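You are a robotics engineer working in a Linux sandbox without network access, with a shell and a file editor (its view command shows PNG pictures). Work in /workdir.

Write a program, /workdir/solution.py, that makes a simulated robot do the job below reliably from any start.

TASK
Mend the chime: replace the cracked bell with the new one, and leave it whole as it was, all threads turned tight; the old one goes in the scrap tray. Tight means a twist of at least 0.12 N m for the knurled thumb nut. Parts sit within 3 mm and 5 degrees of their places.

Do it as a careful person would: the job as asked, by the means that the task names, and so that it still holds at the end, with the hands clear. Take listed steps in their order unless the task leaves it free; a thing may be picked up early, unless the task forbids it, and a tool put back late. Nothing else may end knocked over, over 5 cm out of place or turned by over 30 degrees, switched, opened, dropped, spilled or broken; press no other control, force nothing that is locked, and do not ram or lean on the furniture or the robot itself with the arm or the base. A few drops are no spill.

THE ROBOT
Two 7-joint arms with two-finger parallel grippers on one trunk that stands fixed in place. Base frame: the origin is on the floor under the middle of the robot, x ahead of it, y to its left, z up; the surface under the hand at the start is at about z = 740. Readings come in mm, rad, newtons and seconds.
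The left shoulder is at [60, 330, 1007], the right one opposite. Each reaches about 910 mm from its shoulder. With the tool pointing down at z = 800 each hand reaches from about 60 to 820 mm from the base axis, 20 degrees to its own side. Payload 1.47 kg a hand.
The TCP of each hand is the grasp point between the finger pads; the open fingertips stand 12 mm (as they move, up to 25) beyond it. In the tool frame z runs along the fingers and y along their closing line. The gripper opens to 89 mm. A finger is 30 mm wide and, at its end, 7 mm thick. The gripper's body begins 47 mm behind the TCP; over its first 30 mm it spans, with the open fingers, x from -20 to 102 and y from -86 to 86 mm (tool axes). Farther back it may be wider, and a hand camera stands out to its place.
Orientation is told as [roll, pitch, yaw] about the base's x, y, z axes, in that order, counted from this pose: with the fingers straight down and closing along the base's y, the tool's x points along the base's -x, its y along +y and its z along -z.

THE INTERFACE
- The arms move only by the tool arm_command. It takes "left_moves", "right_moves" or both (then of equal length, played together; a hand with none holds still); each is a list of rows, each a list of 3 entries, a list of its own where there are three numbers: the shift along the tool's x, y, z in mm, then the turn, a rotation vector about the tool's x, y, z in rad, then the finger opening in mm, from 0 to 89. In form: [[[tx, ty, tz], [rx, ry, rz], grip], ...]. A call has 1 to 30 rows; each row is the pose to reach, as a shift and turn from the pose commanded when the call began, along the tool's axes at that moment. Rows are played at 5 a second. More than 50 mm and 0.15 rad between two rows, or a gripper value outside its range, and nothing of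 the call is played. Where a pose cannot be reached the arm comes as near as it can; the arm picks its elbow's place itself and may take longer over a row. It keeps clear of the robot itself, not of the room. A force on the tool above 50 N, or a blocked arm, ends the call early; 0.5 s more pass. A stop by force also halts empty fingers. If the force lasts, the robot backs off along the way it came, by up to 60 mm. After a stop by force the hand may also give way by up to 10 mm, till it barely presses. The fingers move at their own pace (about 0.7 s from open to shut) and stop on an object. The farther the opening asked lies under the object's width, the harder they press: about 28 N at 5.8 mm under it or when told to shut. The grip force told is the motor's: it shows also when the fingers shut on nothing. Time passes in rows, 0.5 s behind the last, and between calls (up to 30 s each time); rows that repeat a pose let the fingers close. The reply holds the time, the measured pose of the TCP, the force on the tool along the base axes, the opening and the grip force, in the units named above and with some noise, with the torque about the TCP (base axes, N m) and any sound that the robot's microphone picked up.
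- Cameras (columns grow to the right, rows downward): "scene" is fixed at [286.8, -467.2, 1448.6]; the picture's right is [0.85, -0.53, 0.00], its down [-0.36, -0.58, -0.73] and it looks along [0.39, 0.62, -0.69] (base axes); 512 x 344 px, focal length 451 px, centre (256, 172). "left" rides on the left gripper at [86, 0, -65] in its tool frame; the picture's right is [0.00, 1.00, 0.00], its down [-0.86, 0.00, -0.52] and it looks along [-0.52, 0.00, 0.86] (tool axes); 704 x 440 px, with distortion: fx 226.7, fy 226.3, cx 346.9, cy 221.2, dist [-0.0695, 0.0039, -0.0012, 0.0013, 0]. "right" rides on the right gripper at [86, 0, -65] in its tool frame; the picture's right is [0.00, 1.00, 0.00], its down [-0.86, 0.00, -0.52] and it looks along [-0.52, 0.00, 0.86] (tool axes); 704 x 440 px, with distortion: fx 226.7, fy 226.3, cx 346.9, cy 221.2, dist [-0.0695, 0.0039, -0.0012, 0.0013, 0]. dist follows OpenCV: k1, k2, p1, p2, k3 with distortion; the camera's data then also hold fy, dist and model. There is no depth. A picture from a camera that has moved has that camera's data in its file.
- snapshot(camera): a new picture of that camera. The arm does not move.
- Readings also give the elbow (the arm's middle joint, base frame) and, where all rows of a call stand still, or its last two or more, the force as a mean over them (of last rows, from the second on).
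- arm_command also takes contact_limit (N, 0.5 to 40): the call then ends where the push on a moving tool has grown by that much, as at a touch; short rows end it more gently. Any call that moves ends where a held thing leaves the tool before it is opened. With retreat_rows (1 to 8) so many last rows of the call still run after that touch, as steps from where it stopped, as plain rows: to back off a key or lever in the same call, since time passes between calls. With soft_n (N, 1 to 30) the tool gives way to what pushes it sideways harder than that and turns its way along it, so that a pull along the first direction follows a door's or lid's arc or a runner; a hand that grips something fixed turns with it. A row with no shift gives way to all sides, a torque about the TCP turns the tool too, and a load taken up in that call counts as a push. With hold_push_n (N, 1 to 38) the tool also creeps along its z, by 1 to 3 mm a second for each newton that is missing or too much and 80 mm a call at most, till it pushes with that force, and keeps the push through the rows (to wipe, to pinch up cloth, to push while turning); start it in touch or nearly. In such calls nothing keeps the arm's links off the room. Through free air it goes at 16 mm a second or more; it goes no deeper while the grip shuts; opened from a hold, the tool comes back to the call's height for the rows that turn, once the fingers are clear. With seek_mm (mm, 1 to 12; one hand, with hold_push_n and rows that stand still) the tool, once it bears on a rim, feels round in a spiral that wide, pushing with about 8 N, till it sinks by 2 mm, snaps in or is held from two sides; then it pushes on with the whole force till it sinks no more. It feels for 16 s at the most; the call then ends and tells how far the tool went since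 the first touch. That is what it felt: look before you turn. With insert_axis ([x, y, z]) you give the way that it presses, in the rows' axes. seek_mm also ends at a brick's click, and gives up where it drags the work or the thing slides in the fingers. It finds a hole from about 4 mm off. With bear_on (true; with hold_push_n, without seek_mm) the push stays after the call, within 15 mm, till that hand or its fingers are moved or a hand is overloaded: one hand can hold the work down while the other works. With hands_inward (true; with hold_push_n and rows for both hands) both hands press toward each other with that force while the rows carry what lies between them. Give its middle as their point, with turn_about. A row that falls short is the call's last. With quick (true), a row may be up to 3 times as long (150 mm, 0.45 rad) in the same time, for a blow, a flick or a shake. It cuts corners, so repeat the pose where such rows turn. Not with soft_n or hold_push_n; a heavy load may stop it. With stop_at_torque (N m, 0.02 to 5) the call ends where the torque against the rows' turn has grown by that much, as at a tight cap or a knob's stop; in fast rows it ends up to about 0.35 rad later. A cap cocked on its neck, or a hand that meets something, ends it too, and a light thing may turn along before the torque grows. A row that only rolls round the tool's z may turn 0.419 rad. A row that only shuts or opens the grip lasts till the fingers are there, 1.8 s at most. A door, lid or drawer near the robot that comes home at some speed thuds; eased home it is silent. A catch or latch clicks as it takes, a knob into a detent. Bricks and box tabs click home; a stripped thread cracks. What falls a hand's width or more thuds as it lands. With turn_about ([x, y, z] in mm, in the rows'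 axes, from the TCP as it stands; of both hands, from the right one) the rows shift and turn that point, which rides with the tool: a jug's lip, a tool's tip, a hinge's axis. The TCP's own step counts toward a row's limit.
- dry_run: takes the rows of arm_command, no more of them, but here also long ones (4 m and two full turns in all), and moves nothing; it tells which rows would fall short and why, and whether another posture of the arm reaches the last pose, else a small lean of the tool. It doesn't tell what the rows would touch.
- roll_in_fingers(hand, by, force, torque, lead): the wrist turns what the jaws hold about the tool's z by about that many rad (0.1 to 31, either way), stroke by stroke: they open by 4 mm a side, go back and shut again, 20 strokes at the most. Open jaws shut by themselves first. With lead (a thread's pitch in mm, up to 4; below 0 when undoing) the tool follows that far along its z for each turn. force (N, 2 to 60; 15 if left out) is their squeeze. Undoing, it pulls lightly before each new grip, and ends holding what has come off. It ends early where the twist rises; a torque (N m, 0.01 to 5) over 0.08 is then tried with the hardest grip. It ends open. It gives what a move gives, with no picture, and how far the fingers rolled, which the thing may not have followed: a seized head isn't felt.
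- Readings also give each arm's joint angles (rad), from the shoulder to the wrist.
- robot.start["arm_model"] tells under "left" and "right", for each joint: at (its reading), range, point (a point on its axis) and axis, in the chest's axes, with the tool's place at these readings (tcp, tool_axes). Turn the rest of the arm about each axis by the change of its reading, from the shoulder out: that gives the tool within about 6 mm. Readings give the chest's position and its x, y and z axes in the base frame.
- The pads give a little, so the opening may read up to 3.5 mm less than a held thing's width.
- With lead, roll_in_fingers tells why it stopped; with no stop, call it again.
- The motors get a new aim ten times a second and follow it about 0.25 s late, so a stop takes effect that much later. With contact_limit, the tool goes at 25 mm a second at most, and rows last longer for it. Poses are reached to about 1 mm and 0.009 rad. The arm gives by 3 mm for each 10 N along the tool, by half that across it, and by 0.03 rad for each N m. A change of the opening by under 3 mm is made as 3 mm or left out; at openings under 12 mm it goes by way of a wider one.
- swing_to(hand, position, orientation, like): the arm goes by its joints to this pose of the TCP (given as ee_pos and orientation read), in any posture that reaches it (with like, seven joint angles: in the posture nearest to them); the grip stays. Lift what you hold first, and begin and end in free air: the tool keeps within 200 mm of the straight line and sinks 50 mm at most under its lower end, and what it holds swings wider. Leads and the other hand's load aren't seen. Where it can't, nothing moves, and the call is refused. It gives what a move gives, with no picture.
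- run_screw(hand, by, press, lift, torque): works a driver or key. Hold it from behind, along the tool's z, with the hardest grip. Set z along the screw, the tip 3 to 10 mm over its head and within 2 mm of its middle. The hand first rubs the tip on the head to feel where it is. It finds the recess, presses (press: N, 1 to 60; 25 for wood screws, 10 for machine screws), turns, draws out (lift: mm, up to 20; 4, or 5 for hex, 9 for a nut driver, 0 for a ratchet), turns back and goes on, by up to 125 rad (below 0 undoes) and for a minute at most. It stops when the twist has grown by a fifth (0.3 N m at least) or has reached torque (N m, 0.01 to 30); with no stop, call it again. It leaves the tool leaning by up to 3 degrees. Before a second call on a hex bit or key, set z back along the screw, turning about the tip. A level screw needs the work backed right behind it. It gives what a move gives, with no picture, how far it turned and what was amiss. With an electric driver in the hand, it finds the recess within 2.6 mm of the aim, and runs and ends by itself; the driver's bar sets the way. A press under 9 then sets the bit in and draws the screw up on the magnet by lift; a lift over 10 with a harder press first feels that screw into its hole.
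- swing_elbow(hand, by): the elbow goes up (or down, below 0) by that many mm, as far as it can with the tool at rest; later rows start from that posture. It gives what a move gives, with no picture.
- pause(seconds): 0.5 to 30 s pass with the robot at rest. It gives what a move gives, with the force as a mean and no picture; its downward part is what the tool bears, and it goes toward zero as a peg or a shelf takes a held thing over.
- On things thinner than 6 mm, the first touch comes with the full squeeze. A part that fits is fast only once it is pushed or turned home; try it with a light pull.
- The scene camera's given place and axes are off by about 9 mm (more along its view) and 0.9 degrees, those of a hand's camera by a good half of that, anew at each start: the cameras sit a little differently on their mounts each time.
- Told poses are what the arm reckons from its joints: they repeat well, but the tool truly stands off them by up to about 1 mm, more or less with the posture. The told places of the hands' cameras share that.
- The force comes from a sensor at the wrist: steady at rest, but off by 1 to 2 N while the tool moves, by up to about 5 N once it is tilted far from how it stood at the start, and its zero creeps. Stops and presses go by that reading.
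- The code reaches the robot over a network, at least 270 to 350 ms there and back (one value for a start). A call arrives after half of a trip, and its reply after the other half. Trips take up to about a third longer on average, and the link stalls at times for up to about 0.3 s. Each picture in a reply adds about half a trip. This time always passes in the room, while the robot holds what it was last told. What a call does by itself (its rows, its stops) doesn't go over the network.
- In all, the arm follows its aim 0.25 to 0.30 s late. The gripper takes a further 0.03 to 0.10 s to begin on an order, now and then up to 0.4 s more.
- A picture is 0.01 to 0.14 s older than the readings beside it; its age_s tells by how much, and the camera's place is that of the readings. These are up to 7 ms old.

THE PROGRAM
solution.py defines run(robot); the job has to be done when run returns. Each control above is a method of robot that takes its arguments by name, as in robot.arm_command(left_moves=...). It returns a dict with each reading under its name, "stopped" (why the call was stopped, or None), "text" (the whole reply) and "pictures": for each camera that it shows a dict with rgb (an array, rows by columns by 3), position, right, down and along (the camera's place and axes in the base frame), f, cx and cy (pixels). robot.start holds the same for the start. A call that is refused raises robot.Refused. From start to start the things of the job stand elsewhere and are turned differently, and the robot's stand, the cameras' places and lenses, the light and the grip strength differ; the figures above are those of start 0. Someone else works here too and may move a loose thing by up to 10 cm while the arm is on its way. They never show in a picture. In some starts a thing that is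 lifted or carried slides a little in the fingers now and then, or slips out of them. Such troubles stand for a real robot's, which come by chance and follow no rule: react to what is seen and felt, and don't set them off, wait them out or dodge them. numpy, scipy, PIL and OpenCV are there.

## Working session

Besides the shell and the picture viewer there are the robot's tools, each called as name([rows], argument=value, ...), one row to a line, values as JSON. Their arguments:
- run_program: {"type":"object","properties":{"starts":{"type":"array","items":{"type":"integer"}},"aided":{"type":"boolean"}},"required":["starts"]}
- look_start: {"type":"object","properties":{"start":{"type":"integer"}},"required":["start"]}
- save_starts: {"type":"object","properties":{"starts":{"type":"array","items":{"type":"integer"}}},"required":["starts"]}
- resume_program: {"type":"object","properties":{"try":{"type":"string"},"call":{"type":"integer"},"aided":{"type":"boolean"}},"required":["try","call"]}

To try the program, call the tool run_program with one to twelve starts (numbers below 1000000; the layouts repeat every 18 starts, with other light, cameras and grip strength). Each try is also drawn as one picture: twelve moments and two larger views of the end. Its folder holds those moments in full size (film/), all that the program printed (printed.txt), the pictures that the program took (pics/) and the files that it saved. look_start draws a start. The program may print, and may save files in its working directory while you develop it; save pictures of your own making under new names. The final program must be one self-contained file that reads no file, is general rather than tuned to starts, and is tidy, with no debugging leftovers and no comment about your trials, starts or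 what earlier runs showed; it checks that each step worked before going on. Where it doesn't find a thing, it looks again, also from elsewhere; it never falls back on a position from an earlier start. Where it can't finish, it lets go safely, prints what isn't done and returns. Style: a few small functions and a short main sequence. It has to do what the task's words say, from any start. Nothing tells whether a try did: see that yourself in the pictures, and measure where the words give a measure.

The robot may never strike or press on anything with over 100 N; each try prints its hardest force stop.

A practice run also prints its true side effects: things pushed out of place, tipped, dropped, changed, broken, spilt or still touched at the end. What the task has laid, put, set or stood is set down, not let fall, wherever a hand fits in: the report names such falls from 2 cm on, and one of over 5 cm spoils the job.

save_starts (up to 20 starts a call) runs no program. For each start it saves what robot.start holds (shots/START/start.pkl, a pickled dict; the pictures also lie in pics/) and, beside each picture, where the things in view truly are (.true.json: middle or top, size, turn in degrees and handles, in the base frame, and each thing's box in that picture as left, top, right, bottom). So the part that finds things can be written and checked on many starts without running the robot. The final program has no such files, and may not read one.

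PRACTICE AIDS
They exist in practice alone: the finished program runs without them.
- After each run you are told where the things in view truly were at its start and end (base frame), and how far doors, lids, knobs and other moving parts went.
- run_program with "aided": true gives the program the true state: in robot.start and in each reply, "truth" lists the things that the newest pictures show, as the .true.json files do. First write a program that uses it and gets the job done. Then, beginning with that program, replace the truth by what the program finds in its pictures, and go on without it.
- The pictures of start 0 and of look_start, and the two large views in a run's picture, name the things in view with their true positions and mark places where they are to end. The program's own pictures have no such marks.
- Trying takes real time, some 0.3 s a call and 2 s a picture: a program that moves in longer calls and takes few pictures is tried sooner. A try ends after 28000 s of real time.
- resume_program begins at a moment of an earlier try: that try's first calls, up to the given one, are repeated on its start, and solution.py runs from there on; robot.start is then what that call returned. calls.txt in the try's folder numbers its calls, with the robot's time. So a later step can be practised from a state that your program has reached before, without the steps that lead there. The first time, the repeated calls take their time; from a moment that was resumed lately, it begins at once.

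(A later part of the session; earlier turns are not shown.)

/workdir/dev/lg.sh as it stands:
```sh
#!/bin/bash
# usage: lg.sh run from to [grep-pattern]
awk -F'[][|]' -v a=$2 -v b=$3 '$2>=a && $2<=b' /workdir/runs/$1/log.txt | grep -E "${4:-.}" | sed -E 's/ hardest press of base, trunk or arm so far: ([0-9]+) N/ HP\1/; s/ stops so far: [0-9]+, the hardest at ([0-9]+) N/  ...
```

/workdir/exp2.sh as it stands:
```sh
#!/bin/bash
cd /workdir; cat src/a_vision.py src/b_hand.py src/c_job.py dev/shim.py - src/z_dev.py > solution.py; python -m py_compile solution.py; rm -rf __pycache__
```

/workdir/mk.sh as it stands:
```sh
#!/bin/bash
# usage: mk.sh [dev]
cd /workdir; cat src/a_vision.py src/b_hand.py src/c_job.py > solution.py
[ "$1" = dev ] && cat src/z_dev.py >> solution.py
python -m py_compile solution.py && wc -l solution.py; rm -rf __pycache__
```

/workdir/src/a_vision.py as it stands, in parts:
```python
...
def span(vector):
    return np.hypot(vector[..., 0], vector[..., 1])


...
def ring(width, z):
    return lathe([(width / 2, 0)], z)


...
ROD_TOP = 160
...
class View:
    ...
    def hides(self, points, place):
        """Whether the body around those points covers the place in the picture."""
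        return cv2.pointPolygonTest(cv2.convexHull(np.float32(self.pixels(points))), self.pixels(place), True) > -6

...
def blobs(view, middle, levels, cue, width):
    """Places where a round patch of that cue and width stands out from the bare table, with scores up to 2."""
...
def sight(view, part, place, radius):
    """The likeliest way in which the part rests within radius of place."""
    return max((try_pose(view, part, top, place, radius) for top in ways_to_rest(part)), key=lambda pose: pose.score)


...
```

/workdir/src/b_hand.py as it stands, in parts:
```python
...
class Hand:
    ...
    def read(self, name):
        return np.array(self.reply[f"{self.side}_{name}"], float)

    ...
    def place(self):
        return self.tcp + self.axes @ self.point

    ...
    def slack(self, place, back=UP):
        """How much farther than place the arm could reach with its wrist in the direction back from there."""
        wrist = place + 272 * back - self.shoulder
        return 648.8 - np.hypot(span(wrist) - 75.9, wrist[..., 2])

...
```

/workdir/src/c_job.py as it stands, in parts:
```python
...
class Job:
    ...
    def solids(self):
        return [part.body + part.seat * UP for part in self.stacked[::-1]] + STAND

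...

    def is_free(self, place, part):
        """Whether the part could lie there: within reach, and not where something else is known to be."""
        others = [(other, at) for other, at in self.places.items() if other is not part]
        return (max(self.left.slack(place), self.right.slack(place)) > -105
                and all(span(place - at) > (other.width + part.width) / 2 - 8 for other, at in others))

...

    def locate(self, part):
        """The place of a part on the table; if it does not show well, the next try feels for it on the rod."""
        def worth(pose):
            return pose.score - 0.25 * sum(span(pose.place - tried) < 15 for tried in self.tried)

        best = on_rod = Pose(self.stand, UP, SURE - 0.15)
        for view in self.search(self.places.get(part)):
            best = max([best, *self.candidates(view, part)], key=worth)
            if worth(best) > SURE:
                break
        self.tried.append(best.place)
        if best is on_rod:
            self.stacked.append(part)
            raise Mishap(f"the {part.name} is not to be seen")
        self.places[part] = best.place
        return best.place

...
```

```bash
cd /workdir; W=230 dev/lg.sh 031_start55 0 340 'pic.*(set_down|search)|locate>cand' | cut -c1-230 | sed -E 's/(cracked b)\[[-0-9, ]+\]t[0-9]+ ?//g' | awk 'NR<=8 || NR>20'; echo; W=170 dev/lg.sh 031_start59 36 82 'mv|MISH|HOLD' | grep -v 'search>hover'
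```

```text
[50|267] pic 10 take_off>park>set_down>look new bell[637, -152, 751]t0 knurled t[600, 120, 746]t0
[70|302] pic 14 take_off>park>set_down>look new bell[637, -152, 751]t0 red fibre[600, 181, 744]t0 knurled t[546, 128, 746]t0
[92|340] pic 18 take_off>park>set_down>look new bell[637, -152, 751]t0 smallest [619, 116, 749]t0 red fibre[600, 181, 744]t0 knurled t[546, 128, 746]t0
[114|378] pic 22 take_off>park>set_down>look new bell[637, -152, 751]t0 boxwood s[565, 75, 750]t0 smallest [619, 116, 749]t0 red fibre[600, 181, 744]t0 knurled t[546, 128, 746]t0
[129|404] pic 25 scrap>over_tray>search>look new bell[637, -152, 751]t0 boxwood s[565, 75, 750]t0 smallest [619, 116, 749]t0 red fibre[600, 181, 744]t0 knurled t[546, 128, 746]t0
[135|416] pic 26 scrap>set_down>look new bell[637, -152, 751]t0 smallest [619, 116, 749]t0 red fibre[600, 181, 744]t0 knurled t[546, 128, 746]t0 
[139|425] pic 27 fetch>locate>search>look new bell[637, -152, 751]t0 boxwood s[565, 75, 750]t0 smallest [619, 116, 749]t0 red fibre[600, 181, 744]t0 knurled t[546, 128, 746]t0 
[139|425] sight fetch>locate>candidates new bell [636.36 -152.27 738.36] [0. 0. 1.] 1.00
[330|767] pic 69 fetch>locate>search>look smallest [619, 116, 749]t0 red fibre[600, 181, 744]t0 knurled t[546, 128, 746]t0 
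[333|774] pic 70 fetch>locate>search>look smallest [619, 116, 749]t0 red fibre[600, 181, 744]t0 knurled t[546, 128, 746]t0 
[336|780] pic 71 fetch>locate>search>look smallest [619, 116, 749]t0 red fibre[600, 181, 744]t0 knurled t[546, 128, 746]t0 
[339|786] pic 72 fetch>locate>search>look smallest [619, 116, 749]t0 red fibre[600, 181, 744]t0 knurled t[546, 128, 746]t0 

[36|209] mv l lift_off>unscrew>roll [619.9 39.5 917.7] [0.01 -0. -0.72] F [0.4 -0.1 -0.2] w 38.7 gf 0.1 el 204 fingers rolled: -15.882 strokes: 6
[37|240] mv l lift_off>unscrew>roll [619.8 39.5 924. ] [0.01 0. -0.72] F [0.1 0.1 -0.4] w 25.9 gf 27.6 el 205 fingers rolled: -6.283 strokes: 3 stopped: it has come off i
[38|241] mv l lift_off>unscrew>shut_on [619.8 39.5 923.6] [0. 0. -0.72] F [0.2 -0.1 -0.6] w 25.9 gf 28.1 el 206
[40|243] HOLD thumb nut point [-0.05 0. -25.84] [0.17 -0.09 -26.19] t0.9 m0.95 [-0.39 -0.07 -25.84] t0.0 m0.91
[41|244] mv l lift_off [619.7 39.8 939. ] [0. 0. -0.72] F [0.3 0.2 -0.7] w 0.0 gf 22.4 el 208 row3: the held thing left the tool
[41|244] MISHAP lift_off>to_height>move row3: the held thing left the tool
[61|283] MISHAP fetch>locate the thumb nut is not to be seen
[62|289] mv l lift_off>over_stand>hover [620.4 40.1 981.9] [0. -0. 2.37] F [0. -0.3 -0.2] w 41.9 gf 0.0 el 253
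[63|294] mv l lift_off>over_stand>hover [620. 39. 937.6] [-0. -0. -0.03] F [0.1 -0.1 -0.3] w 41.9 gf 0.0 el 286
[64|294] mv l lift_off>over_stand>hover [620.3 39.2 938. ] [0. -0. -0.03] F [0.3 0. -0.3] w 41.9 gf 0.1 el 286
[67|298] mv l lift_off>lower_to [620.3 39.7 912.7] [0. -0. -0.03] F [-0.1 -0.2 -0.3] w 41.9 gf 0.0 el 288
[68|300] mv l lift_off>settle [620.2 39.6 912.9] [0. -0. -0.03] F [-0.2 -0.1 -0.2] w 41.9 gf 0.0 el 288
[69|301] mv l lift_off>shut_on [620.2 39.7 912.9] [0. -0. -0.03] F [-0.2 0.1 -0.1] w 25.6 gf 28.1 el 288
[70|303] mv l lift_off>unscrew>release [620.2 39.7 912.9] [0. -0. -0.03] F [-0.1 -0.1 -0.3] w 37.8 gf 0.1 el 288
[71|355] mv l lift_off>unscrew>roll [619.2 39.7 918.3] [-0. 0. -0.91] F [0.8 -0.2 -1. ] w 25.6 gf 28.3 el 208 fingers rolled: -9.617 strokes: 8 stopped: it has come off i
[72|356] mv l lift_off>unscrew>shut_on [619.2 39.7 918.2] [-0. 0. -0.91] F [0.8 -0.2 -1. ] w 25.6 gf 28.2 el 208
[74|358] HOLD thumb nut point [-0. -0. -26.34] [1.63 -0.03 -28.34] t7.4 m0.42 [1.89 0.08 -26.34] t0.0 m0.30
[75|360] mv l lift_off [619. 39.6 940.2] [-0. 0. -0.91] F [0.6 -0.3 -0.9] w 25.6 gf 27.5 el 210
[76|365] mv l take_off>park>hover [589.5 97.6 939.9] [0. 0.01 3.05] F [0.6 -0.2 -1. ] w 25.6 gf 27.8 el 269
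[77|369] mv l take_off>park>hover [557.2 154.7 939.8] [-0. -0. 0.72] F [0.4 -0.1 -1. ] w 25.6 gf 28.2 el 307
[78|371] mv l take_off>park>hover [549.2 169.6 939.5] [-0. -0. 0.14] F [0.8 -0.3 -0.8] w 25.6 gf 27.8 el 313
[81|374] mv l take_off>park>hover [549.3 169.6 939.5] [-0. -0. 0.14] F [0.8 -0.2 -0.8] w 25.6 gf 27.4 el 313
[82|376] mv l take_off>park>set_down [548.7 169.2 785.7] [-0. -0. 0.14] F [0.1 -0.1 -1. ] w 25.6 gf 27.9 el 310
```

```bash
cd /workdir; python - <<'EOF'
s=open('src/c_job.py').read()
a=s.index("    def is_free(self"); b=s.index("    def locate(self")
s=s[:a]+'''    def is_taken(self, place, part):
        """Whether another part, rather than this one, was last seen at that place."""
        nearest = min(self.places, key=lambda other: span(place - self.places[other]), default=part)
        return nearest is not part and span(place - self.places[nearest]) < (nearest.width + part.width) / 2 - 8

    def candidates(self, view, part):
        """The poses within reach in which the view shows something like the part on the table."""
        stack = self.stand + np.concatenate([ring(6, ROD_TOP), *self.solids()])
        for blob, score in blobs(view, self.stand, [self.stand[2] + 0.6 * part.height], part.cue, part.width):
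            if score > 0.9 and max(self.left.slack(blob), self.right.slack(blob)) > -105 and not view.hides(stack, blob):
                pose = sight(view, part, np.r_[blob[:2], self.stand[2]], 10)
                yield pose._replace(score=pose.score + score / 2 - 0.6 * self.is_taken(blob, part))

'''+s[b:]
open('src/c_job.py','w').write(s)
EOF
for r in 56 60 62; do echo == $r; W=250 dev/lg.sh 031_start$r 0 600 'MISH|locate>cand|pic.*search' | sed -E 's/(cracked b)\[[-0-9, ]+\]t[0-9]+ ?//g; s/fetch>locate>//' | awk '/MISH/{c=4} c-->0' | cut -c1-200; done
```

```text
== 56
[44|253] MISHAP take_off>park>hover>move row6: the held thing left the tool
[47|256] pic 9 search>look new bell[494, 21, 751]t0 knurled t[503, 229, 746]t180
[47|256] sight candidates thumb nut [502.92 228.08 740.26] [-0. -0. -1.] 1.06
[47|256] sight candidates thumb nut [395.08 274.54 740.26] [1. -0.03 0. ] 0.35
[151|447] MISHAP take_off>park>hover>move row6: the held thing left the tool
[154|450] pic 30 search>look new bell[494, 21, 751]t0 smallest [555, 87, 749]t180 red fibre[549, 230, 744]t0 knurled t[550, 170, 746]t0
[154|450] sight candidates smallest bell [554.6 86.41 740.26] [-0. -0. -1.] 0.94
[196|538] pic 37 search>look new bell[494, 21, 751]t0 smallest [506, -67, 749]t0 red fibre[549, 230, 744]t0 knurled t[550, 170, 746]t0
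[206|554] MISHAP fetch>pick_up>descend the smallest bell is no longer there
[210|560] pic 41 search>look new bell[494, 21, 751]t0 smallest [568, -143, 749]t0 red fibre[549, 230, 744]t0 knurled t[550, 170, 746]t0
[210|560] sight candidates smallest bell [567.15 -142.92 740.26] [0. 0. 1.] 1.20
[277|673] pic 55 scrap>over_tray>search>look new bell[494, 21, 751]t0 boxwood s[501, 209, 750]t0 smallest [505, 113, 749]t0 red fibre[549, 230, 744]t0 knurled t[550, 170, 746]t0
== 60
[67|292] MISHAP take_off>park>hover>move row4: the held thing left the tool
[70|294] pic 14 search>look new bell[656, -148, 751]t0 red fibre[546, 251, 744]t0 knurled t[550, 170, 746]t0
[70|294] sight candidates collet [546.8 252.2 740.66] [0. 0. 1.] 1.20
[70|294] sight candidates collet [736.19 206.43 740.66] [-0.93 0.37 0. ] 0.66
[185|497] MISHAP fetch>relay>pick_up>descend the new bell is no longer there
[190|507] pic 41 search>look new bell[672, -232, 751]t0 boxwood s[504, 209, 750]t0 smallest [506, 113, 749]t0 red fibre[551, 233, 744]t0 knurled t[550, 170, 746]t0 
[190|507] sight candidates new bell [673.38 -229.13 740.66] [0. 0. 1.] 1.20
[209|542] MISHAP fetch>relay>let_go>park>hover>to_height>move row5: the held thing left the tool
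[214|550] pic 46 search>look new bell[668, -249, 751]t0 boxwood s[504, 209, 750]t0 smallest [506, 113, 749]t0 red fibre[551, 233, 744]t0 knurled t[550, 170, 746]t0 
[214|550] sight candidates new bell [669.41 -246.6 740.66] [0. 0. 1.] 1.20
[247|611] pic 53 search>look new bell[504, -30, 751]t0 boxwood s[504, 209, 750]t0 smallest [506, 113, 749]t0 red fibre[551, 233, 744]t0 knurled t[550, 170, 746]t0 
[267|642] MISHAP put_on>thread_on>over_stand>hover>to_height>move row5: the held thing left the tool
[271|646] pic 59 search>look new bell[499, -37, 751]t0 boxwood s[504, 209, 750]t0 smallest [506, 113, 749]t0 red fibre[551, 233, 744]t0 knurled t[550, 170, 746]t0 
[271|646] sight candidates new bell [499.86 -36. 740.66] [0. 0. 1.] 1.15
[312|714] pic 68 search>look boxwood s[504, 209, 750]t0 smallest [506, 113, 749]t0 red fibre[551, 233, 744]t0 knurled t[550, 170, 746]t0 
== 62
[169|465] MISHAP fetch>relay>let_go>park>hover>to_height>move row6: the held thing left the tool
[174|472] pic 35 search>look new bell[633, -213, 751]t0 boxwood s[552, 159, 750]t0 smallest [556, 63, 749]t0 red fibre[601, 180, 744]t0 knurled t[599, 120, 746]t0 
[174|472] sight candidates new bell [632.53 -212.86 739.56] [0. 0. 1.] 1.15
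[208|535] pic 42 search>look new bell[552, -81, 751]t0 boxwood s[552, 159, 750]t0 smallest [556, 63, 749]t0 red fibre[601, 180, 744]t0 knurled t[599, 120, 746]t0 
```

```bash
cd /workdir; ./mk.sh dev
```

```text
870 solution.py
```

run_program(starts=[55,63,64,65,66,67,68,69,70,71], aided=true)

```text
start 55: the program ran to its end; ended at 990 s after 380 calls; force stops 0; side effects: none; picture: runs/032_start55/film.png
truly, at the start (base frame, mm): largest bell middle [670.0, -10.0, 773.0], turned -90.0 degrees; second largest bell middle [670.0, -10.0, 797.0], turned -90.0 degrees; middle bell middle [670.0, -10.0, 821.0], turned -90.0 degrees; new bell middle [637.0, -152.0, 751.0], turned 98.0 degrees; smallest bell middle [670.0, -10.0, 869.0], turned -90.0 degrees; red fibre collet middle [670.0, -10.0, 883.0], turned -90.0 degrees; knurled thumb nut middle [670.0, -10.0, 893.0], turned -90.0 degrees; cracked bell middle [670.0, -10.0, 845.0], turned -90.0 degrees; scrap top [730.0, 210.0, 744.0], turned -90.0 degrees; fly arbor middle [543.0, -398.0, 777.0], turned -90.0 degrees
truly, at the end (base frame, mm): largest bell middle [670.0, -10.0, 773.0], turned -90.0 degrees; second largest bell middle [670.0, -10.0, 797.0], turned -90.0 degrees; middle bell middle [670.0, -10.0, 821.0], turned -90.0 degrees; new bell middle [670.0, -10.0, 845.0], turned 117.0 degrees; smallest bell middle [670.0, -10.0, 869.0], turned -89.0 degrees; red fibre collet middle [669.0, -10.0, 882.0], turned -51.0 degrees; knurled thumb nut middle [670.0, -10.0, 893.0], turned 34.0 degrees; cracked bell middle [732.0, 210.0, 755.0], turned -71.0 degrees; scrap top [730.0, 210.0, 744.0], turned -90.0 degrees; warning wheel middle [543.0, -468.0, 777.0],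 turned -90.0 degrees; great wheel middle [605.0, -503.0, 777.0], turned -90.0 degrees; pin wheel middle [605.0, -433.0, 777.0], turned -90.0 degrees; fly arbor middle [543.0, -398.0, 777.0], turned -90.0 degrees; strike train block middle [575.0, -455.0, 748.0], turned -90.0 degrees; front plate with pillars middle [670.0, -660.0, 782.0], turned -90.0 degrees; scrap tray middle [730.0, 210.0, 752.0], turned -90.0 degrees

start 63: the program ran to its end; ended at 949 s after 343 calls; force stops 0; side effects: none; picture: runs/032_start63/film.png
truly, at the start (base frame, mm): largest bell middle [720.0, 90.0, 773.0], turned -90.0 degrees; second largest bell middle [720.0, 90.0, 797.0], turned -90.0 degrees; middle bell middle [720.0, 90.0, 821.0], turned -90.0 degrees; new bell middle [571.0, -147.0, 751.0], turned 105.0 degrees; smallest bell middle [720.0, 90.0, 869.0], turned -90.0 degrees; knurled thumb nut middle [720.0, 90.0, 893.0], turned -90.0 degrees; cracked bell middle [720.0, 90.0, 845.0], turned -90.0 degrees; scrap top [780.0, 310.0, 744.0], turned -90.0 degrees; fly arbor middle [593.0, -298.0, 777.0], turned -90.0 degrees; warning wheel middle [593.0, -368.0, 777.0], turned -90.0 degrees
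truly, at the end (base frame, mm): largest bell middle [720.0, 90.0, 773.0], turned -90.0 degrees; second largest bell middle [720.0, 90.0, 797.0], turned -90.0 degrees; middle bell middle [720.0, 90.0, 821.0], turned -90.0 degrees; new bell middle [720.0, 90.0, 845.0], turned 127.0 degrees; smallest bell middle [720.0, 90.0, 869.0], turned -91.0 degrees; red fibre collet middle [720.0, 90.0, 882.0], turned -91.0 degrees; knurled thumb nut middle [720.0, 90.0, 893.0], turned 48.0 degrees; cracked bell middle [783.0, 312.0, 755.0], turned -72.0 degrees; scrap top [780.0, 310.0, 744.0], turned -90.0 degrees; warning wheel middle [593.0, -368.0, 777.0], turned -90.0 degrees; great wheel middle [655.0, -403.0, 777.0], turned -90.0 degrees; front plate with pillars middle [720.0, -560.0, 782.0], turned -90.0 degrees; pin wheel middle [655.0, -333.0, 777.0], turned -90.0 degrees; scrap tray middle [780.0, 310.0, 752.0], turned -90.0 degrees; fly arbor middle [593.0, -298.0, 777.0], turned -90.0 degrees; strike train block middle [625.0, -355.0, 748.0], turned -90.0 degrees

start 64: the program ran to its end; ended at 996 s after 384 calls; force stops 0; side effects: none; picture: runs/032_start64/film.png
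truly, at the start (base frame, mm): largest bell middle [670.0, -10.0, 773.0], turned -90.0 degrees; second largest bell middle [670.0, -10.0, 797.0], turned -90.0 degrees; middle bell middle [670.0, -10.0, 821.0], turned -90.0 degrees; new bell middle [606.0, -181.0, 751.0], turned -55.0 degrees; smallest bell middle [670.0, -10.0, 869.0], turned -90.0 degrees; knurled thumb nut middle [670.0, -10.0, 893.0], turned -90.0 degrees; cracked bell middle [670.0, -10.0, 845.0], turned -90.0 degrees; scrap top [730.0, 210.0, 744.0], turned -90.0 degrees; fly arbor middle [543.0, -398.0, 777.0], turned -90.0 degrees; warning wheel middle [543.0, -468.0, 777.0], turned -90.0 degrees; pin wheel middle [605.0, -433.0, 777.0], turned -90.0 degrees; strike train block middle [575.0, -455.0, 748.0], turned -90.0 degrees; bell stand middle [670.0, -10.0, 820.0], turned -90.0 degrees
truly, at the end (base frame, mm): largest bell middle [670.0, -10.0, 773.0], turned -90.0 degrees; second largest bell middle [670.0, -10.0, 797.0], turned -90.0 degrees; middle bell middle [670.0, -10.0, 821.0], turned -90.0 degrees; new bell middle [670.0, -11.0, 845.0], turned -34.0 degrees; smallest bell middle [670.0, -10.0, 869.0], turned -90.0 degrees; red fibre collet middle [670.0, -10.0, 882.0], turned -89.0 degrees; knurled thumb nut middle [670.0, -10.0, 893.0], turned 32.0 degrees; cracked bell middle [733.0, 212.0, 755.0], turned -71.0 degrees; scrap top [730.0, 210.0, 744.0], turned -90.0 degrees; warning wheel middle [543.0, -468.0, 777.0], turned -90.0 degrees; great wheel middle [605.0, -503.0, 777.0], turned -90.0 degrees; pin wheel middle [605.0, -433.0, 777.0], turned -90.0 degrees; fly arbor middle [543.0, -398.0, 777.0], turned -90.0 degrees; strike train block middle [575.0, -455.0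, 748.0], turned -90.0 degrees; front plate with pillars middle [670.0, -660.0, 782.0], turned -90.0 degrees; scrap tray middle [730.0, 210.0, 752.0], turned -90.0 degrees

start 65: the program ran to its end; ended at 952 s after 375 calls; force stops 0; side effects: none; picture: runs/032_start65/film.png
truly, at the start (base frame, mm): largest bell middle [670.0, 90.0, 773.0], turned -90.0 degrees; second largest bell middle [670.0, 90.0, 797.0], turned -90.0 degrees; middle bell middle [670.0, 90.0, 821.0], turned -90.0 degrees; new bell middle [657.0, -20.0, 751.0], turned 135.0 degrees; smallest bell middle [670.0, 90.0, 869.0], turned -90.0 degrees; red fibre collet middle [670.0, 90.0, 883.0], turned -90.0 degrees; knurled thumb nut middle [670.0, 90.0, 893.0], turned -90.0 degrees; cracked bell middle [670.0, 90.0, 845.0], turned -90.0 degrees; scrap top [730.0, 310.0, 744.0], turned -90.0 degrees; fly arbor middle [543.0, -298.0, 777.0], turned -90.0 degrees
truly, at the end (base frame, mm): largest bell middle [670.0, 90.0, 773.0], turned -90.0 degrees; second largest bell middle [670.0, 90.0, 797.0], turned -90.0 degrees; middle bell middle [670.0, 90.0, 821.0], turned -90.0 degrees; new bell middle [670.0, 90.0, 845.0], turned 103.0 degrees; smallest bell middle [670.0, 90.0, 869.0], turned -94.0 degrees; red fibre collet middle [670.0, 90.0, 882.0], turned -97.0 degrees; knurled thumb nut middle [670.0, 90.0, 893.0], turned 17.0 degrees; cracked bell middle [733.0, 312.0, 755.0], turned -70.0 degrees; scrap top [730.0, 310.0, 744.0], turned -90.0 degrees; great wheel middle [605.0, -403.0, 777.0], turned -90.0 degrees; warning wheel middle [543.0, -368.0, 777.0], turned -90.0 degrees; front plate with pillars middle [670.0, -560.0, 782.0], turned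 -90.0 degrees; pin wheel middle [605.0, -333.0, 777.0], turned -90.0 degrees; strike train block middle [575.0, -355.0, 748.0], turned -90.0 degrees; great wheel middle [605.0, -717.0, 777.0], turned -90.0 degrees; scrap tray middle [730.0, 310.0, 752.0], turned -90.0 degrees
[276|639] mishap: the collet has slid in the fingers

start 66: the program ran to its end; ended at 1011 s after 409 calls; force stops 0; side effects: none; picture: runs/032_start66/film.png
truly, at the start (base frame, mm): largest bell middle [620.0, 40.0, 773.0], turned -90.0 degrees; second largest bell middle [620.0, 40.0, 797.0], turned -90.0 degrees; middle bell middle [620.0, 40.0, 821.0], turned -90.0 degrees; new bell middle [497.0, -48.0, 751.0], turned -47.0 degrees; smallest bell middle [620.0, 40.0, 869.0], turned -90.0 degrees; red fibre collet middle [620.0, 40.0, 883.0], turned -90.0 degrees; knurled thumb nut middle [620.0, 40.0, 893.0], turned -90.0 degrees; cracked bell middle [620.0, 40.0, 845.0], turned -90.0 degrees; scrap top [680.0, 260.0, 744.0], turned -90.0 degrees; bell stand middle [620.0, 40.0, 820.0], turned -90.0 degrees; scrap tray middle [680.0, 260.0, 752.0], turned -90.0 degrees; fly arbor middle [493.0, -348.0, 777.0], turned -90.0 degrees
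truly, at the end (base frame, mm): largest bell middle [620.0, 40.0, 773.0], turned -90.0 degrees; second largest bell middle [620.0, 40.0, 797.0], turned -90.0 degrees; middle bell middle [620.0, 40.0, 821.0], turned -90.0 degrees; new bell middle [620.0, 39.0, 845.0], turned -27.0 degrees; smallest bell middle [620.0, 40.0, 869.0], turned -90.0 degrees; red fibre collet middle [620.0, 40.0, 882.0], turned -89.0 degrees; knurled thumb nut middle [620.0, 40.0, 893.0], turned 39.0 degrees; cracked bell middle [683.0, 260.0, 755.0], turned -68.0 degrees; scrap top [680.0, 260.0, 744.0], turned -90.0 degrees; great wheel middle [555.0, -453.0, 777.0], turned -90.0 degrees; warning wheel middle [493.0, -418.0, 777.0], turned -90.0 degrees; pin wheel middle [555.0, -383.0, 777.0], turned -90.0 degrees; front plate with pillars middle [620.0, -610.0, 782.0], turned -90.0 degrees; fly arbor middle [493.0, -348.0, 777.0], turned -90.0 degrees; strike train block middle [525.0, -405.0, 748.0], turned -90.0 degrees; scrap tray middle [680.0, 260.0, 752.0], turned -90.0 degrees
[95|342] mishap: the smallest bell is not where it was put
[184|496] mishap: the new bell is no longer there
[285|659] mishap: stopped in row 4 (left hand): the held thing left the tool; the commanded pose is now the measured one

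start 67: the program ran to its end; ended at 769 s after 368 calls; force stops 0; side effects: wn stand was pushed out of place; picture: runs/032_start67/film.png
truly, at the start (base frame, mm): largest bell middle [620.0, 40.0, 773.0], turned -90.0 degrees; second largest bell middle [620.0, 40.0, 797.0], turned -90.0 degrees; middle bell middle [620.0, 40.0, 821.0], turned -90.0 degrees; new bell middle [650.0, -83.0, 751.0], turned 65.0 degrees; smallest bell middle [620.0, 40.0, 869.0], turned -90.0 degrees; red fibre collet middle [620.0, 40.0, 883.0], turned -90.0 degrees; knurled thumb nut middle [620.0, 40.0, 893.0], turned -90.0 degrees; cracked bell middle [620.0, 40.0, 845.0], turned -90.0 degrees; scrap top [680.0, 260.0, 744.0], turned -90.0 degrees; fly arbor middle [493.0, -348.0, 777.0], turned -90.0 degrees
truly, at the end (base frame, mm): largest bell middle [574.0, 106.0, 782.0], turned -68.0 degrees; second largest bell middle [578.0, 106.0, 806.0], turned -68.0 degrees; middle bell middle [582.0, 105.0, 829.0], turned -70.0 degrees; new bell middle [650.0, -83.0, 751.0], turned 65.0 degrees; boxwood spacer middle [501.0, 207.0, 750.0], turned -78.0 degrees; smallest bell middle [502.0, 111.0, 749.0], turned -88.0 degrees; red fibre collet middle [550.0, 228.0, 744.0], turned -74.0 degrees; knurled thumb nut middle [543.0, 179.0, 746.0], turned 103.0 degrees; cracked bell middle [587.0, 105.0, 853.0], turned -84.0 degrees; scrap top [679.0, 260.0, 744.0], turned -90.0 degrees; great wheel middle [555.0, -453.0, 777.0], turned -90.0 degrees; warning wheel middle [493.0, -418.0, 777.0], turned -90.0 degrees; pin wheel middle [555.0, -383.0, 777.0], turned -90.0 degrees; front plate with pillars middle [620.0, -610.0, 782.0], turned -90.0 degrees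; fly arbor middle [493.0, -348.0, 777.0], turned -90.0 degrees; strike train block middle [525.0, -405.0, 748.0], turned -90.0 degrees
[129|388] mishap: stopped in row 5 (left hand): the held thing left the tool; the commanded pose is now the measured one
[169|461] mishap: the views of the stand do not agree
[184|487] mishap: stopped in row 4 (left hand): the held thing left the tool; the commanded pose is now the measured one
[203|519] mishap: the views of the stand do not agree
[238|584] mishap: the views of the stand do not agree
[263|627] mishap: the cracked bell is not to be seen
[293|671] mishap: the stand does not keep its place
[306|687] mishap: the stand is not to be seen
[333|721] mishap: the stand is not to be seen
[367|766] mishap: the stand does not keep its place
Gave up: the stand does not keep its place. Not done: scrap the cracked bell, put on the new bell, put on the spacer, put on the smallest bell, put on the collet, put on the thumb nut

start 68: the program ran to its end; ended at 877 s after 328 calls; force stops 0; side effects: none; picture: runs/032_start68/film.png
truly, at the start (base frame, mm): largest bell middle [620.0, 40.0, 773.0], turned -90.0 degrees; second largest bell middle [620.0, 40.0, 797.0], turned -90.0 degrees; middle bell middle [620.0, 40.0, 821.0], turned -90.0 degrees; new bell middle [553.0, -87.0, 751.0], turned -14.0 degrees; smallest bell middle [620.0, 40.0, 869.0], turned -90.0 degrees; red fibre collet middle [620.0, 40.0, 883.0], turned -90.0 degrees; knurled thumb nut middle [620.0, 40.0, 893.0], turned -90.0 degrees; cracked bell middle [620.0, 40.0, 845.0], turned -90.0 degrees; scrap top [680.0, 260.0, 744.0], turned -90.0 degrees; fly arbor middle [493.0, -348.0, 777.0], turned -90.0 degrees
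truly, at the end (base frame, mm): largest bell middle [620.0, 40.0, 773.0], turned -90.0 degrees; second largest bell middle [620.0, 40.0, 797.0], turned -90.0 degrees; middle bell middle [620.0, 40.0, 821.0], turned -90.0 degrees; new bell middle [620.0, 40.0, 845.0], turned -1.0 degrees; smallest bell middle [620.0, 40.0, 869.0], turned -90.0 degrees; red fibre collet middle [620.0, 40.0, 882.0], turned -90.0 degrees; knurled thumb nut middle [620.0, 40.0, 893.0], turned 28.0 degrees; cracked bell middle [683.0, 263.0, 755.0], turned -69.0 degrees; scrap top [680.0, 260.0, 744.0], turned -90.0 degrees; great wheel middle [555.0, -453.0, 777.0], turned -90.0 degrees; warning wheel middle [493.0, -418.0, 777.0], turned -90.0 degrees; pin wheel middle [555.0, -383.0, 777.0], turned -90.0 degrees; front plate with pillars middle [620.0, -610.0, 782.0], turned -90.0 degrees; fly arbor middle [493.0, -348.0, 777.0], turned -90.0 degrees; strike train block middle [525.0, -405.0, 748.0], turned -90.0 degrees; scrap tray middle [680.0, 260.0, 752.0], turned -90.0 degrees

start 69: the program ran to its end; ended at 923 s after 354 calls; force stops 0; side effects: none; picture: runs/032_start69/film.png
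truly, at the start (base frame, mm): largest bell middle [620.0, 40.0, 773.0], turned -90.0 degrees; second largest bell middle [620.0, 40.0, 797.0], turned -90.0 degrees; middle bell middle [620.0, 40.0, 821.0], turned -90.0 degrees; new bell middle [462.0, -96.0, 751.0], turned -26.0 degrees; smallest bell middle [620.0, 40.0, 869.0], turned -90.0 degrees; red fibre collet middle [620.0, 40.0, 883.0], turned -90.0 degrees; knurled thumb nut middle [620.0, 40.0, 893.0], turned -90.0 degrees; cracked bell middle [620.0, 40.0, 845.0], turned -90.0 degrees; scrap top [680.0, 260.0, 744.0], turned -90.0 degrees; scrap tray middle [680.0, 260.0, 752.0], turned -90.0 degrees; bell stand middle [620.0, 40.0, 820.0], turned -90.0 degrees
truly, at the end (base frame, mm): largest bell middle [620.0, 40.0, 773.0], turned -90.0 degrees; second largest bell middle [620.0, 40.0, 797.0], turned -90.0 degrees; middle bell middle [620.0, 40.0, 821.0], turned -90.0 degrees; new bell middle [620.0, 40.0, 845.0], turned 5.0 degrees; smallest bell middle [620.0, 40.0, 869.0], turned -90.0 degrees; red fibre collet middle [620.0, 40.0, 882.0], turned -89.0 degrees; knurled thumb nut middle [620.0, 40.0, 893.0], turned 27.0 degrees; cracked bell middle [682.0, 262.0, 755.0], turned -68.0 degrees; scrap top [680.0, 260.0, 744.0], turned -90.0 degrees; great wheel middle [555.0, -453.0, 777.0], turned -90.0 degrees; warning wheel middle [493.0, -418.0, 777.0], turned -90.0 degrees; pin wheel middle [555.0, -383.0, 777.0], turned -90.0 degrees; front plate with pillars middle [620.0, -610.0, 782.0], turned -90.0 degrees; fly arbor middle [493.0, -348.0, 777.0], turned -90.0 degrees; strike train block middle [525.0, -405.0, 748.0], turned -90.0 degrees; scrap tray middle [680.0, 260.0, 752.0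], turned -90.0 degrees
[153|444] mishap: the new bell is no longer there

start 70: the program ran to its end; ended at 1025 s after 404 calls; force stops 0; side effects: none; picture: runs/032_start70/film.png
truly, at the start (base frame, mm): largest bell middle [720.0, 90.0, 773.0], turned -90.0 degrees; second largest bell middle [720.0, 90.0, 797.0], turned -90.0 degrees; middle bell middle [720.0, 90.0, 821.0], turned -90.0 degrees; new bell middle [621.0, -126.0, 751.0], turned 3.0 degrees; smallest bell middle [720.0, 90.0, 869.0], turned -90.0 degrees; knurled thumb nut middle [720.0, 90.0, 893.0], turned -90.0 degrees; cracked bell middle [720.0, 90.0, 845.0], turned -90.0 degrees; scrap top [780.0, 310.0, 744.0], turned -90.0 degrees
truly, at the end (base frame, mm): largest bell middle [720.0, 90.0, 773.0], turned -90.0 degrees; second largest bell middle [720.0, 90.0, 797.0], turned -90.0 degrees; middle bell middle [720.0, 90.0, 821.0], turned -90.0 degrees; new bell middle [720.0, 90.0, 845.0], turned 25.0 degrees; smallest bell middle [720.0, 90.0, 869.0], turned -90.0 degrees; red fibre collet middle [720.0, 90.0, 882.0], turned -92.0 degrees; knurled thumb nut middle [720.0, 90.0, 893.0], turned -76.0 degrees; cracked bell middle [782.0, 311.0, 755.0], turned -71.0 degrees; scrap top [780.0, 310.0, 744.0], turned -90.0 degrees; warning wheel middle [593.0, -368.0, 777.0], turned -90.0 degrees; great wheel middle [655.0, -403.0, 777.0], turned -90.0 degrees; front plate with pillars middle [720.0, -560.0, 782.0], turned -90.0 degrees; pin wheel middle [655.0, -333.0, 777.0], turned -90.0 degrees; scrap tray middle [780.0, 310.0, 752.0], turned -90.0 degrees; fly arbor middle [593.0, -298.0, 777.0], turned -90.0 degrees; strike train block middle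 [625.0, -355.0, 748.0], turned -90.0 degrees
[20|38] mishap: the views of the stand do not agree

start 71: the program ran to its end; ended at 987 s after 392 calls; force stops 0; side effects: none; picture: runs/032_start71/film.png
truly, at the start (base frame, mm): largest bell middle [620.0, 40.0, 773.0], turned -90.0 degrees; second largest bell middle [620.0, 40.0, 797.0], turned -90.0 degrees; middle bell middle [620.0, 40.0, 821.0], turned -90.0 degrees; new bell middle [589.0, -210.0, 751.0], turned 152.0 degrees; smallest bell middle [620.0, 40.0, 869.0], turned -90.0 degrees; knurled thumb nut middle [620.0, 40.0, 893.0], turned -90.0 degrees; cracked bell middle [620.0, 40.0, 845.0], turned -90.0 degrees; scrap top [680.0, 260.0, 744.0], turned -90.0 degrees; fly arbor middle [493.0, -348.0, 777.0], turned -90.0 degrees; warning wheel middle [493.0, -418.0, 777.0], turned -90.0 degrees; pin wheel middle [555.0, -383.0, 777.0], turned -90.0 degrees
truly, at the end (base frame, mm): largest bell middle [620.0, 40.0, 773.0], turned -90.0 degrees; second largest bell middle [620.0, 40.0, 797.0], turned -90.0 degrees; middle bell middle [620.0, 40.0, 821.0], turned -90.0 degrees; new bell middle [620.0, 40.0, 845.0], turned 166.0 degrees; smallest bell middle [620.0, 40.0, 869.0], turned -90.0 degrees; red fibre collet middle [620.0, 40.0, 882.0], turned -89.0 degrees; knurled thumb nut middle [620.0, 40.0, 893.0], turned 30.0 degrees; cracked bell middle [682.0, 262.0, 755.0], turned -69.0 degrees; scrap top [680.0, 260.0, 744.0], turned -90.0 degrees; great wheel middle [555.0, -453.0, 777.0], turned -90.0 degrees; warning wheel middle [493.0, -418.0, 777.0], turned -90.0 degrees; pin wheel middle [555.0, -383.0, 777.0], turned -90.0 degrees; front plate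 with pillars middle [620.0, -610.0, 782.0], turned -90.0 degrees; fly arbor middle [493.0, -348.0, 777.0], turned -90.0 degrees; strike train block middle [525.0, -405.0, 748.0], turned -90.0 degrees; scrap tray middle [680.0, 260.0, 752.0], turned -90.0 degrees
[163|458] mishap: the new bell is no longer there
[189|508] mishap: stopped in row 6 (right hand): the held thing left the tool; the commanded pose is now the measured one
```

```bash
cd /workdir; W=260 dev/lg.sh 032_start67 122 186 'mv|MISH|sight|pic.*(search|pick_up)' | sed -E 's/(boxwood s|smallest |red fibre|knurled t)\[[-0-9, ]+\]t[0-9]+ ?//g; s/fetch>locate>//; s/fetch>//' | cut -c1-170
```

```text
[122|379] mv l lift_off>lower_to [618.9 37.6 857.6] [0.01 0. -0.03] F [0.1 -0.4 0.1] w 70.5 gf 0.1 el 274
[123|380] mv l lift_off>settle [619. 37.6 857.9] [0.01 0. -0.03] F [0.3 -0.5 0.2] w 70.5 gf 0.1 el 274
[124|382] mv l lift_off>settle [619.5 38.3 858. ] [0.01 0. -0.03] F [0. -0.4 0.1] w 70.5 gf 0.1 el 275
[125|383] mv l lift_off>settle [619.5 38.2 858. ] [0.01 0. -0.03] F [0.1 -0.5 0.1] w 70.5 gf 0.0 el 275
[126|385] mv l lift_off>shut_on [619.7 39. 857.2] [0. 0. -0.03] F [0.5 -0.6 0. ] w 54.9 gf 27.5 el 275
[129|388] mv l lift_off [619.8 39.2 892.7] [0. -0. -0.03] F [0.1 -0.1 0. ] w 19.6 gf 3.4 el 276 row5: the held thing left the tool
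[129|388] MISHAP lift_off>to_height>move row5: the held thing left the tool
[130|390] mv l scrap>over_tray>search>hover [620.1 38.7 935. ] [0. 0. -0.03] F [0.5 -0.6 -15.9] w 6.0 gf 27.6 el 275
[131|394] mv l scrap>over_tray>search>hover [679.4 260.1 935.3] [0. 0.01 0.34] F [-0.1 -0.4 -15.9] w 5.6 gf 27.3 el 343
[133|395] pic 25 scrap>over_tray>search>look new bell[650, -83, 751]t0 
[134|399] mv l scrap>over_tray>search>hover [559.9 98.6 1022.9] [0. 0. 0.02] F [0.2 -0.9 -15.9] w 5.6 gf 27.7 el 307
[136|400] pic 26 scrap>over_tray>search>look new bell[650, -83, 751]t0 
[137|404] mv l scrap>over_tray>search>hover [681.3 260.3 935.1] [0. 0. 0.34] F [0. -0.5 -15.7] w 5.6 gf 27.2 el 343
[139|405] pic 27 scrap>over_tray>search>look new bell[650, -83, 751]t0 
[141|406] sight scrap cracked bell [649.3 220.63 743.86] [0. 0. 1.] 0.57
[142|410] mv l search>hover [620. 39.8 934.8] [0. 0. -0.03] F [-0.1 -0.2 -15.8] w 5.6 gf 27.4 el 277
[144|412] pic 29 search>look new bell[650, -83, 751]t0 
[144|412] sight candidates cracked bell [649.04 -83.69 739.86] [0. 0. 1.] 1.20
[144|412] sight candidates cracked bell [503.41 106.16 739.86] [0. 0. 1.] 0.00
[145|414] mv l search>hover [560.4 98.4 1023. ] [0. 0.01 0.01] F [0.3 -0.5 -15.7] w 5.6 gf 27.6 el 307
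[147|415] pic 30 search>look new bell[650, -83, 751]t0 
[147|415] sight candidates cracked bell [648.63 -83.41 739.86] [0. 0. 1.] 1.20
[147|415] sight candidates cracked bell [502.72 105.03 739.86] [0. 0. 1.] 0.00
[148|419] mv l search>hover [540.7 -71.4 1021.8] [0.01 0. -0.25] F [0. -0.2 -15.9] w 5.6 gf 27.7 el 232
[150|420] pic 31 search>look new bell[650, -83, 751]t0 
[150|420] sight candidates cracked bell [499.39 106.71 739.86] [0. 0. 1.] 0.51
[151|426] mv l search>hover [619.9 39.1 1021.8] [0. 0. 1.57] F [0.1 -0.6 -15.7] w 5.6 gf 27.5 el 252
[153|427] pic 32 search>look new bell[650, -83, 751]t0 
[153|427] sight candidates cracked bell [649.05 -84.14 739.86] [0. 0. 1.] 1.15
[153|427] sight candidates cracked bell [506.14 110.53 739.86] [0. 0. 1.] 0.00
[154|432] mv l search>hover [619.3 38.2 1022.1] [-0. -0.01 -3.11] F [0. -0.6 -15.9] w 5.6 gf 27.1 el 236
[156|433] pic 33 search>look new bell[650, -83, 751]t0 
[156|433] sight candidates cracked bell [649.65 -83.82 739.86] [0. 0. 1.] 1.19
[157|437] mv l search>hover [620.3 38.6 1022.5] [-0.01 0. -1.51] F [-0.1 -0.6 -15.9] w 5.6 gf 27.7 el 220
[159|438] pic 34 search>look new bell[650, -83, 751]t0 
[159|438] sight candidates cracked bell [505.8 112.47 739.86] [0. 0. 1.] 0.00
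[159|438] sight candidates cracked bell [579.16 -126.4 739.86] [0. 0. 1.] 0.00
[159|438] sight candidates cracked bell [685.5 -129.2 739.86] [0. 0. 1.] 0.00
[160|446] mv l relay>withdraw>swing [519.7 259. 1057. ] [-0. 0. 0.3] F [-0.1 -0.8 -15.8] w 5.2 gf 27.5 el 326
[161|452] mv r relay>calibrate>hover [528.8 -0.1 1024.8] [0. 0. 0.16] F [0.4 -0.5 0.1] w 88.8 gf 0.0 el -275
[164|455] mv r relay>calibrate>hover [528.7 -0.5 944.9] [0. 0. 0.16] F [-0.2 -0.4 0.4] w 88.8 gf 0.0 el -276
[167|459] mv r relay>calibrate>hover [529.2 -0.9 944.4] [0. 0. -0.84] F [-0.1 -0.7 0.4] w 88.8 gf 0.2 el -266
[169|461] MISHAP relay>calibrate the views of the stand do not agree
[170|463] mv r let_go>withdraw>swing [529. -0.6 994.8] [0. 0. -0.84] F [-0.1 -0.7 0.1] w 88.8 gf 0.1 el -267
[171|465] mv r let_go>withdraw>swing [559.9 -520.1 1060.2] [0.01 -0. -0.82] F [-0.2 -0.5 0.4] w 88.8 gf 0.1 el -370
[172|467] mv l scrap>over_tray>search>hover [683.3 260.9 935.7] [0.01 0. 0.34] F [-0.1 -0.3 -13.7] w 5.6 gf 27.5 el 287
[174|469] pic 38 scrap>over_tray>search>look new bell[650, -83, 751]t0 
[175|473] mv l scrap>over_tray>search>hover [559.9 98.5 1022.1] [0. 0.01 0.01] F [-0.2 -0.6 -15.7] w 5.2 gf 27.5 el 274
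[177|474] pic 39 scrap>over_tray>search>look new bell[650, -83, 751]t0 
[178|478] mv l scrap>over_tray>search>hover [681.6 260.5 940.4] [-0. -0.01 0.34] F [1.6 -2.2 -9.1] w 5.6 gf 27.1 el 288
[180|479] pic 40 scrap>over_tray>search>look new bell[650, -83, 751]t0 
[181|483] mv l scrap>over_tray>search>hover [559.8 98.1 1021.8] [0. 0. 0.01] F [-0.2 -0.1 -15.6] w 5.2 gf 27.6 el 274
[183|485] pic 41 scrap>over_tray>search>look new bell[650, -83, 751]t0 
[184|487] mv l scrap>over_tray>search>hover [600.1 150.5 996.3] [0. 0. 0.12] F [-0.1 -0.7 -0.1] w 0.0 gf 22.7 el 278 row4: the held thing left the tool
[184|487] MISHAP scrap>over_tray>search>hover>move row4: the held thing left the tool
[185|490] mv l scrap>over_tray>search>hover [679.4 262.6 932.8] [0. 0. 0.34] F [-0.1 -0.8 0.3] w 0.0 gf 23.2 el 293
```

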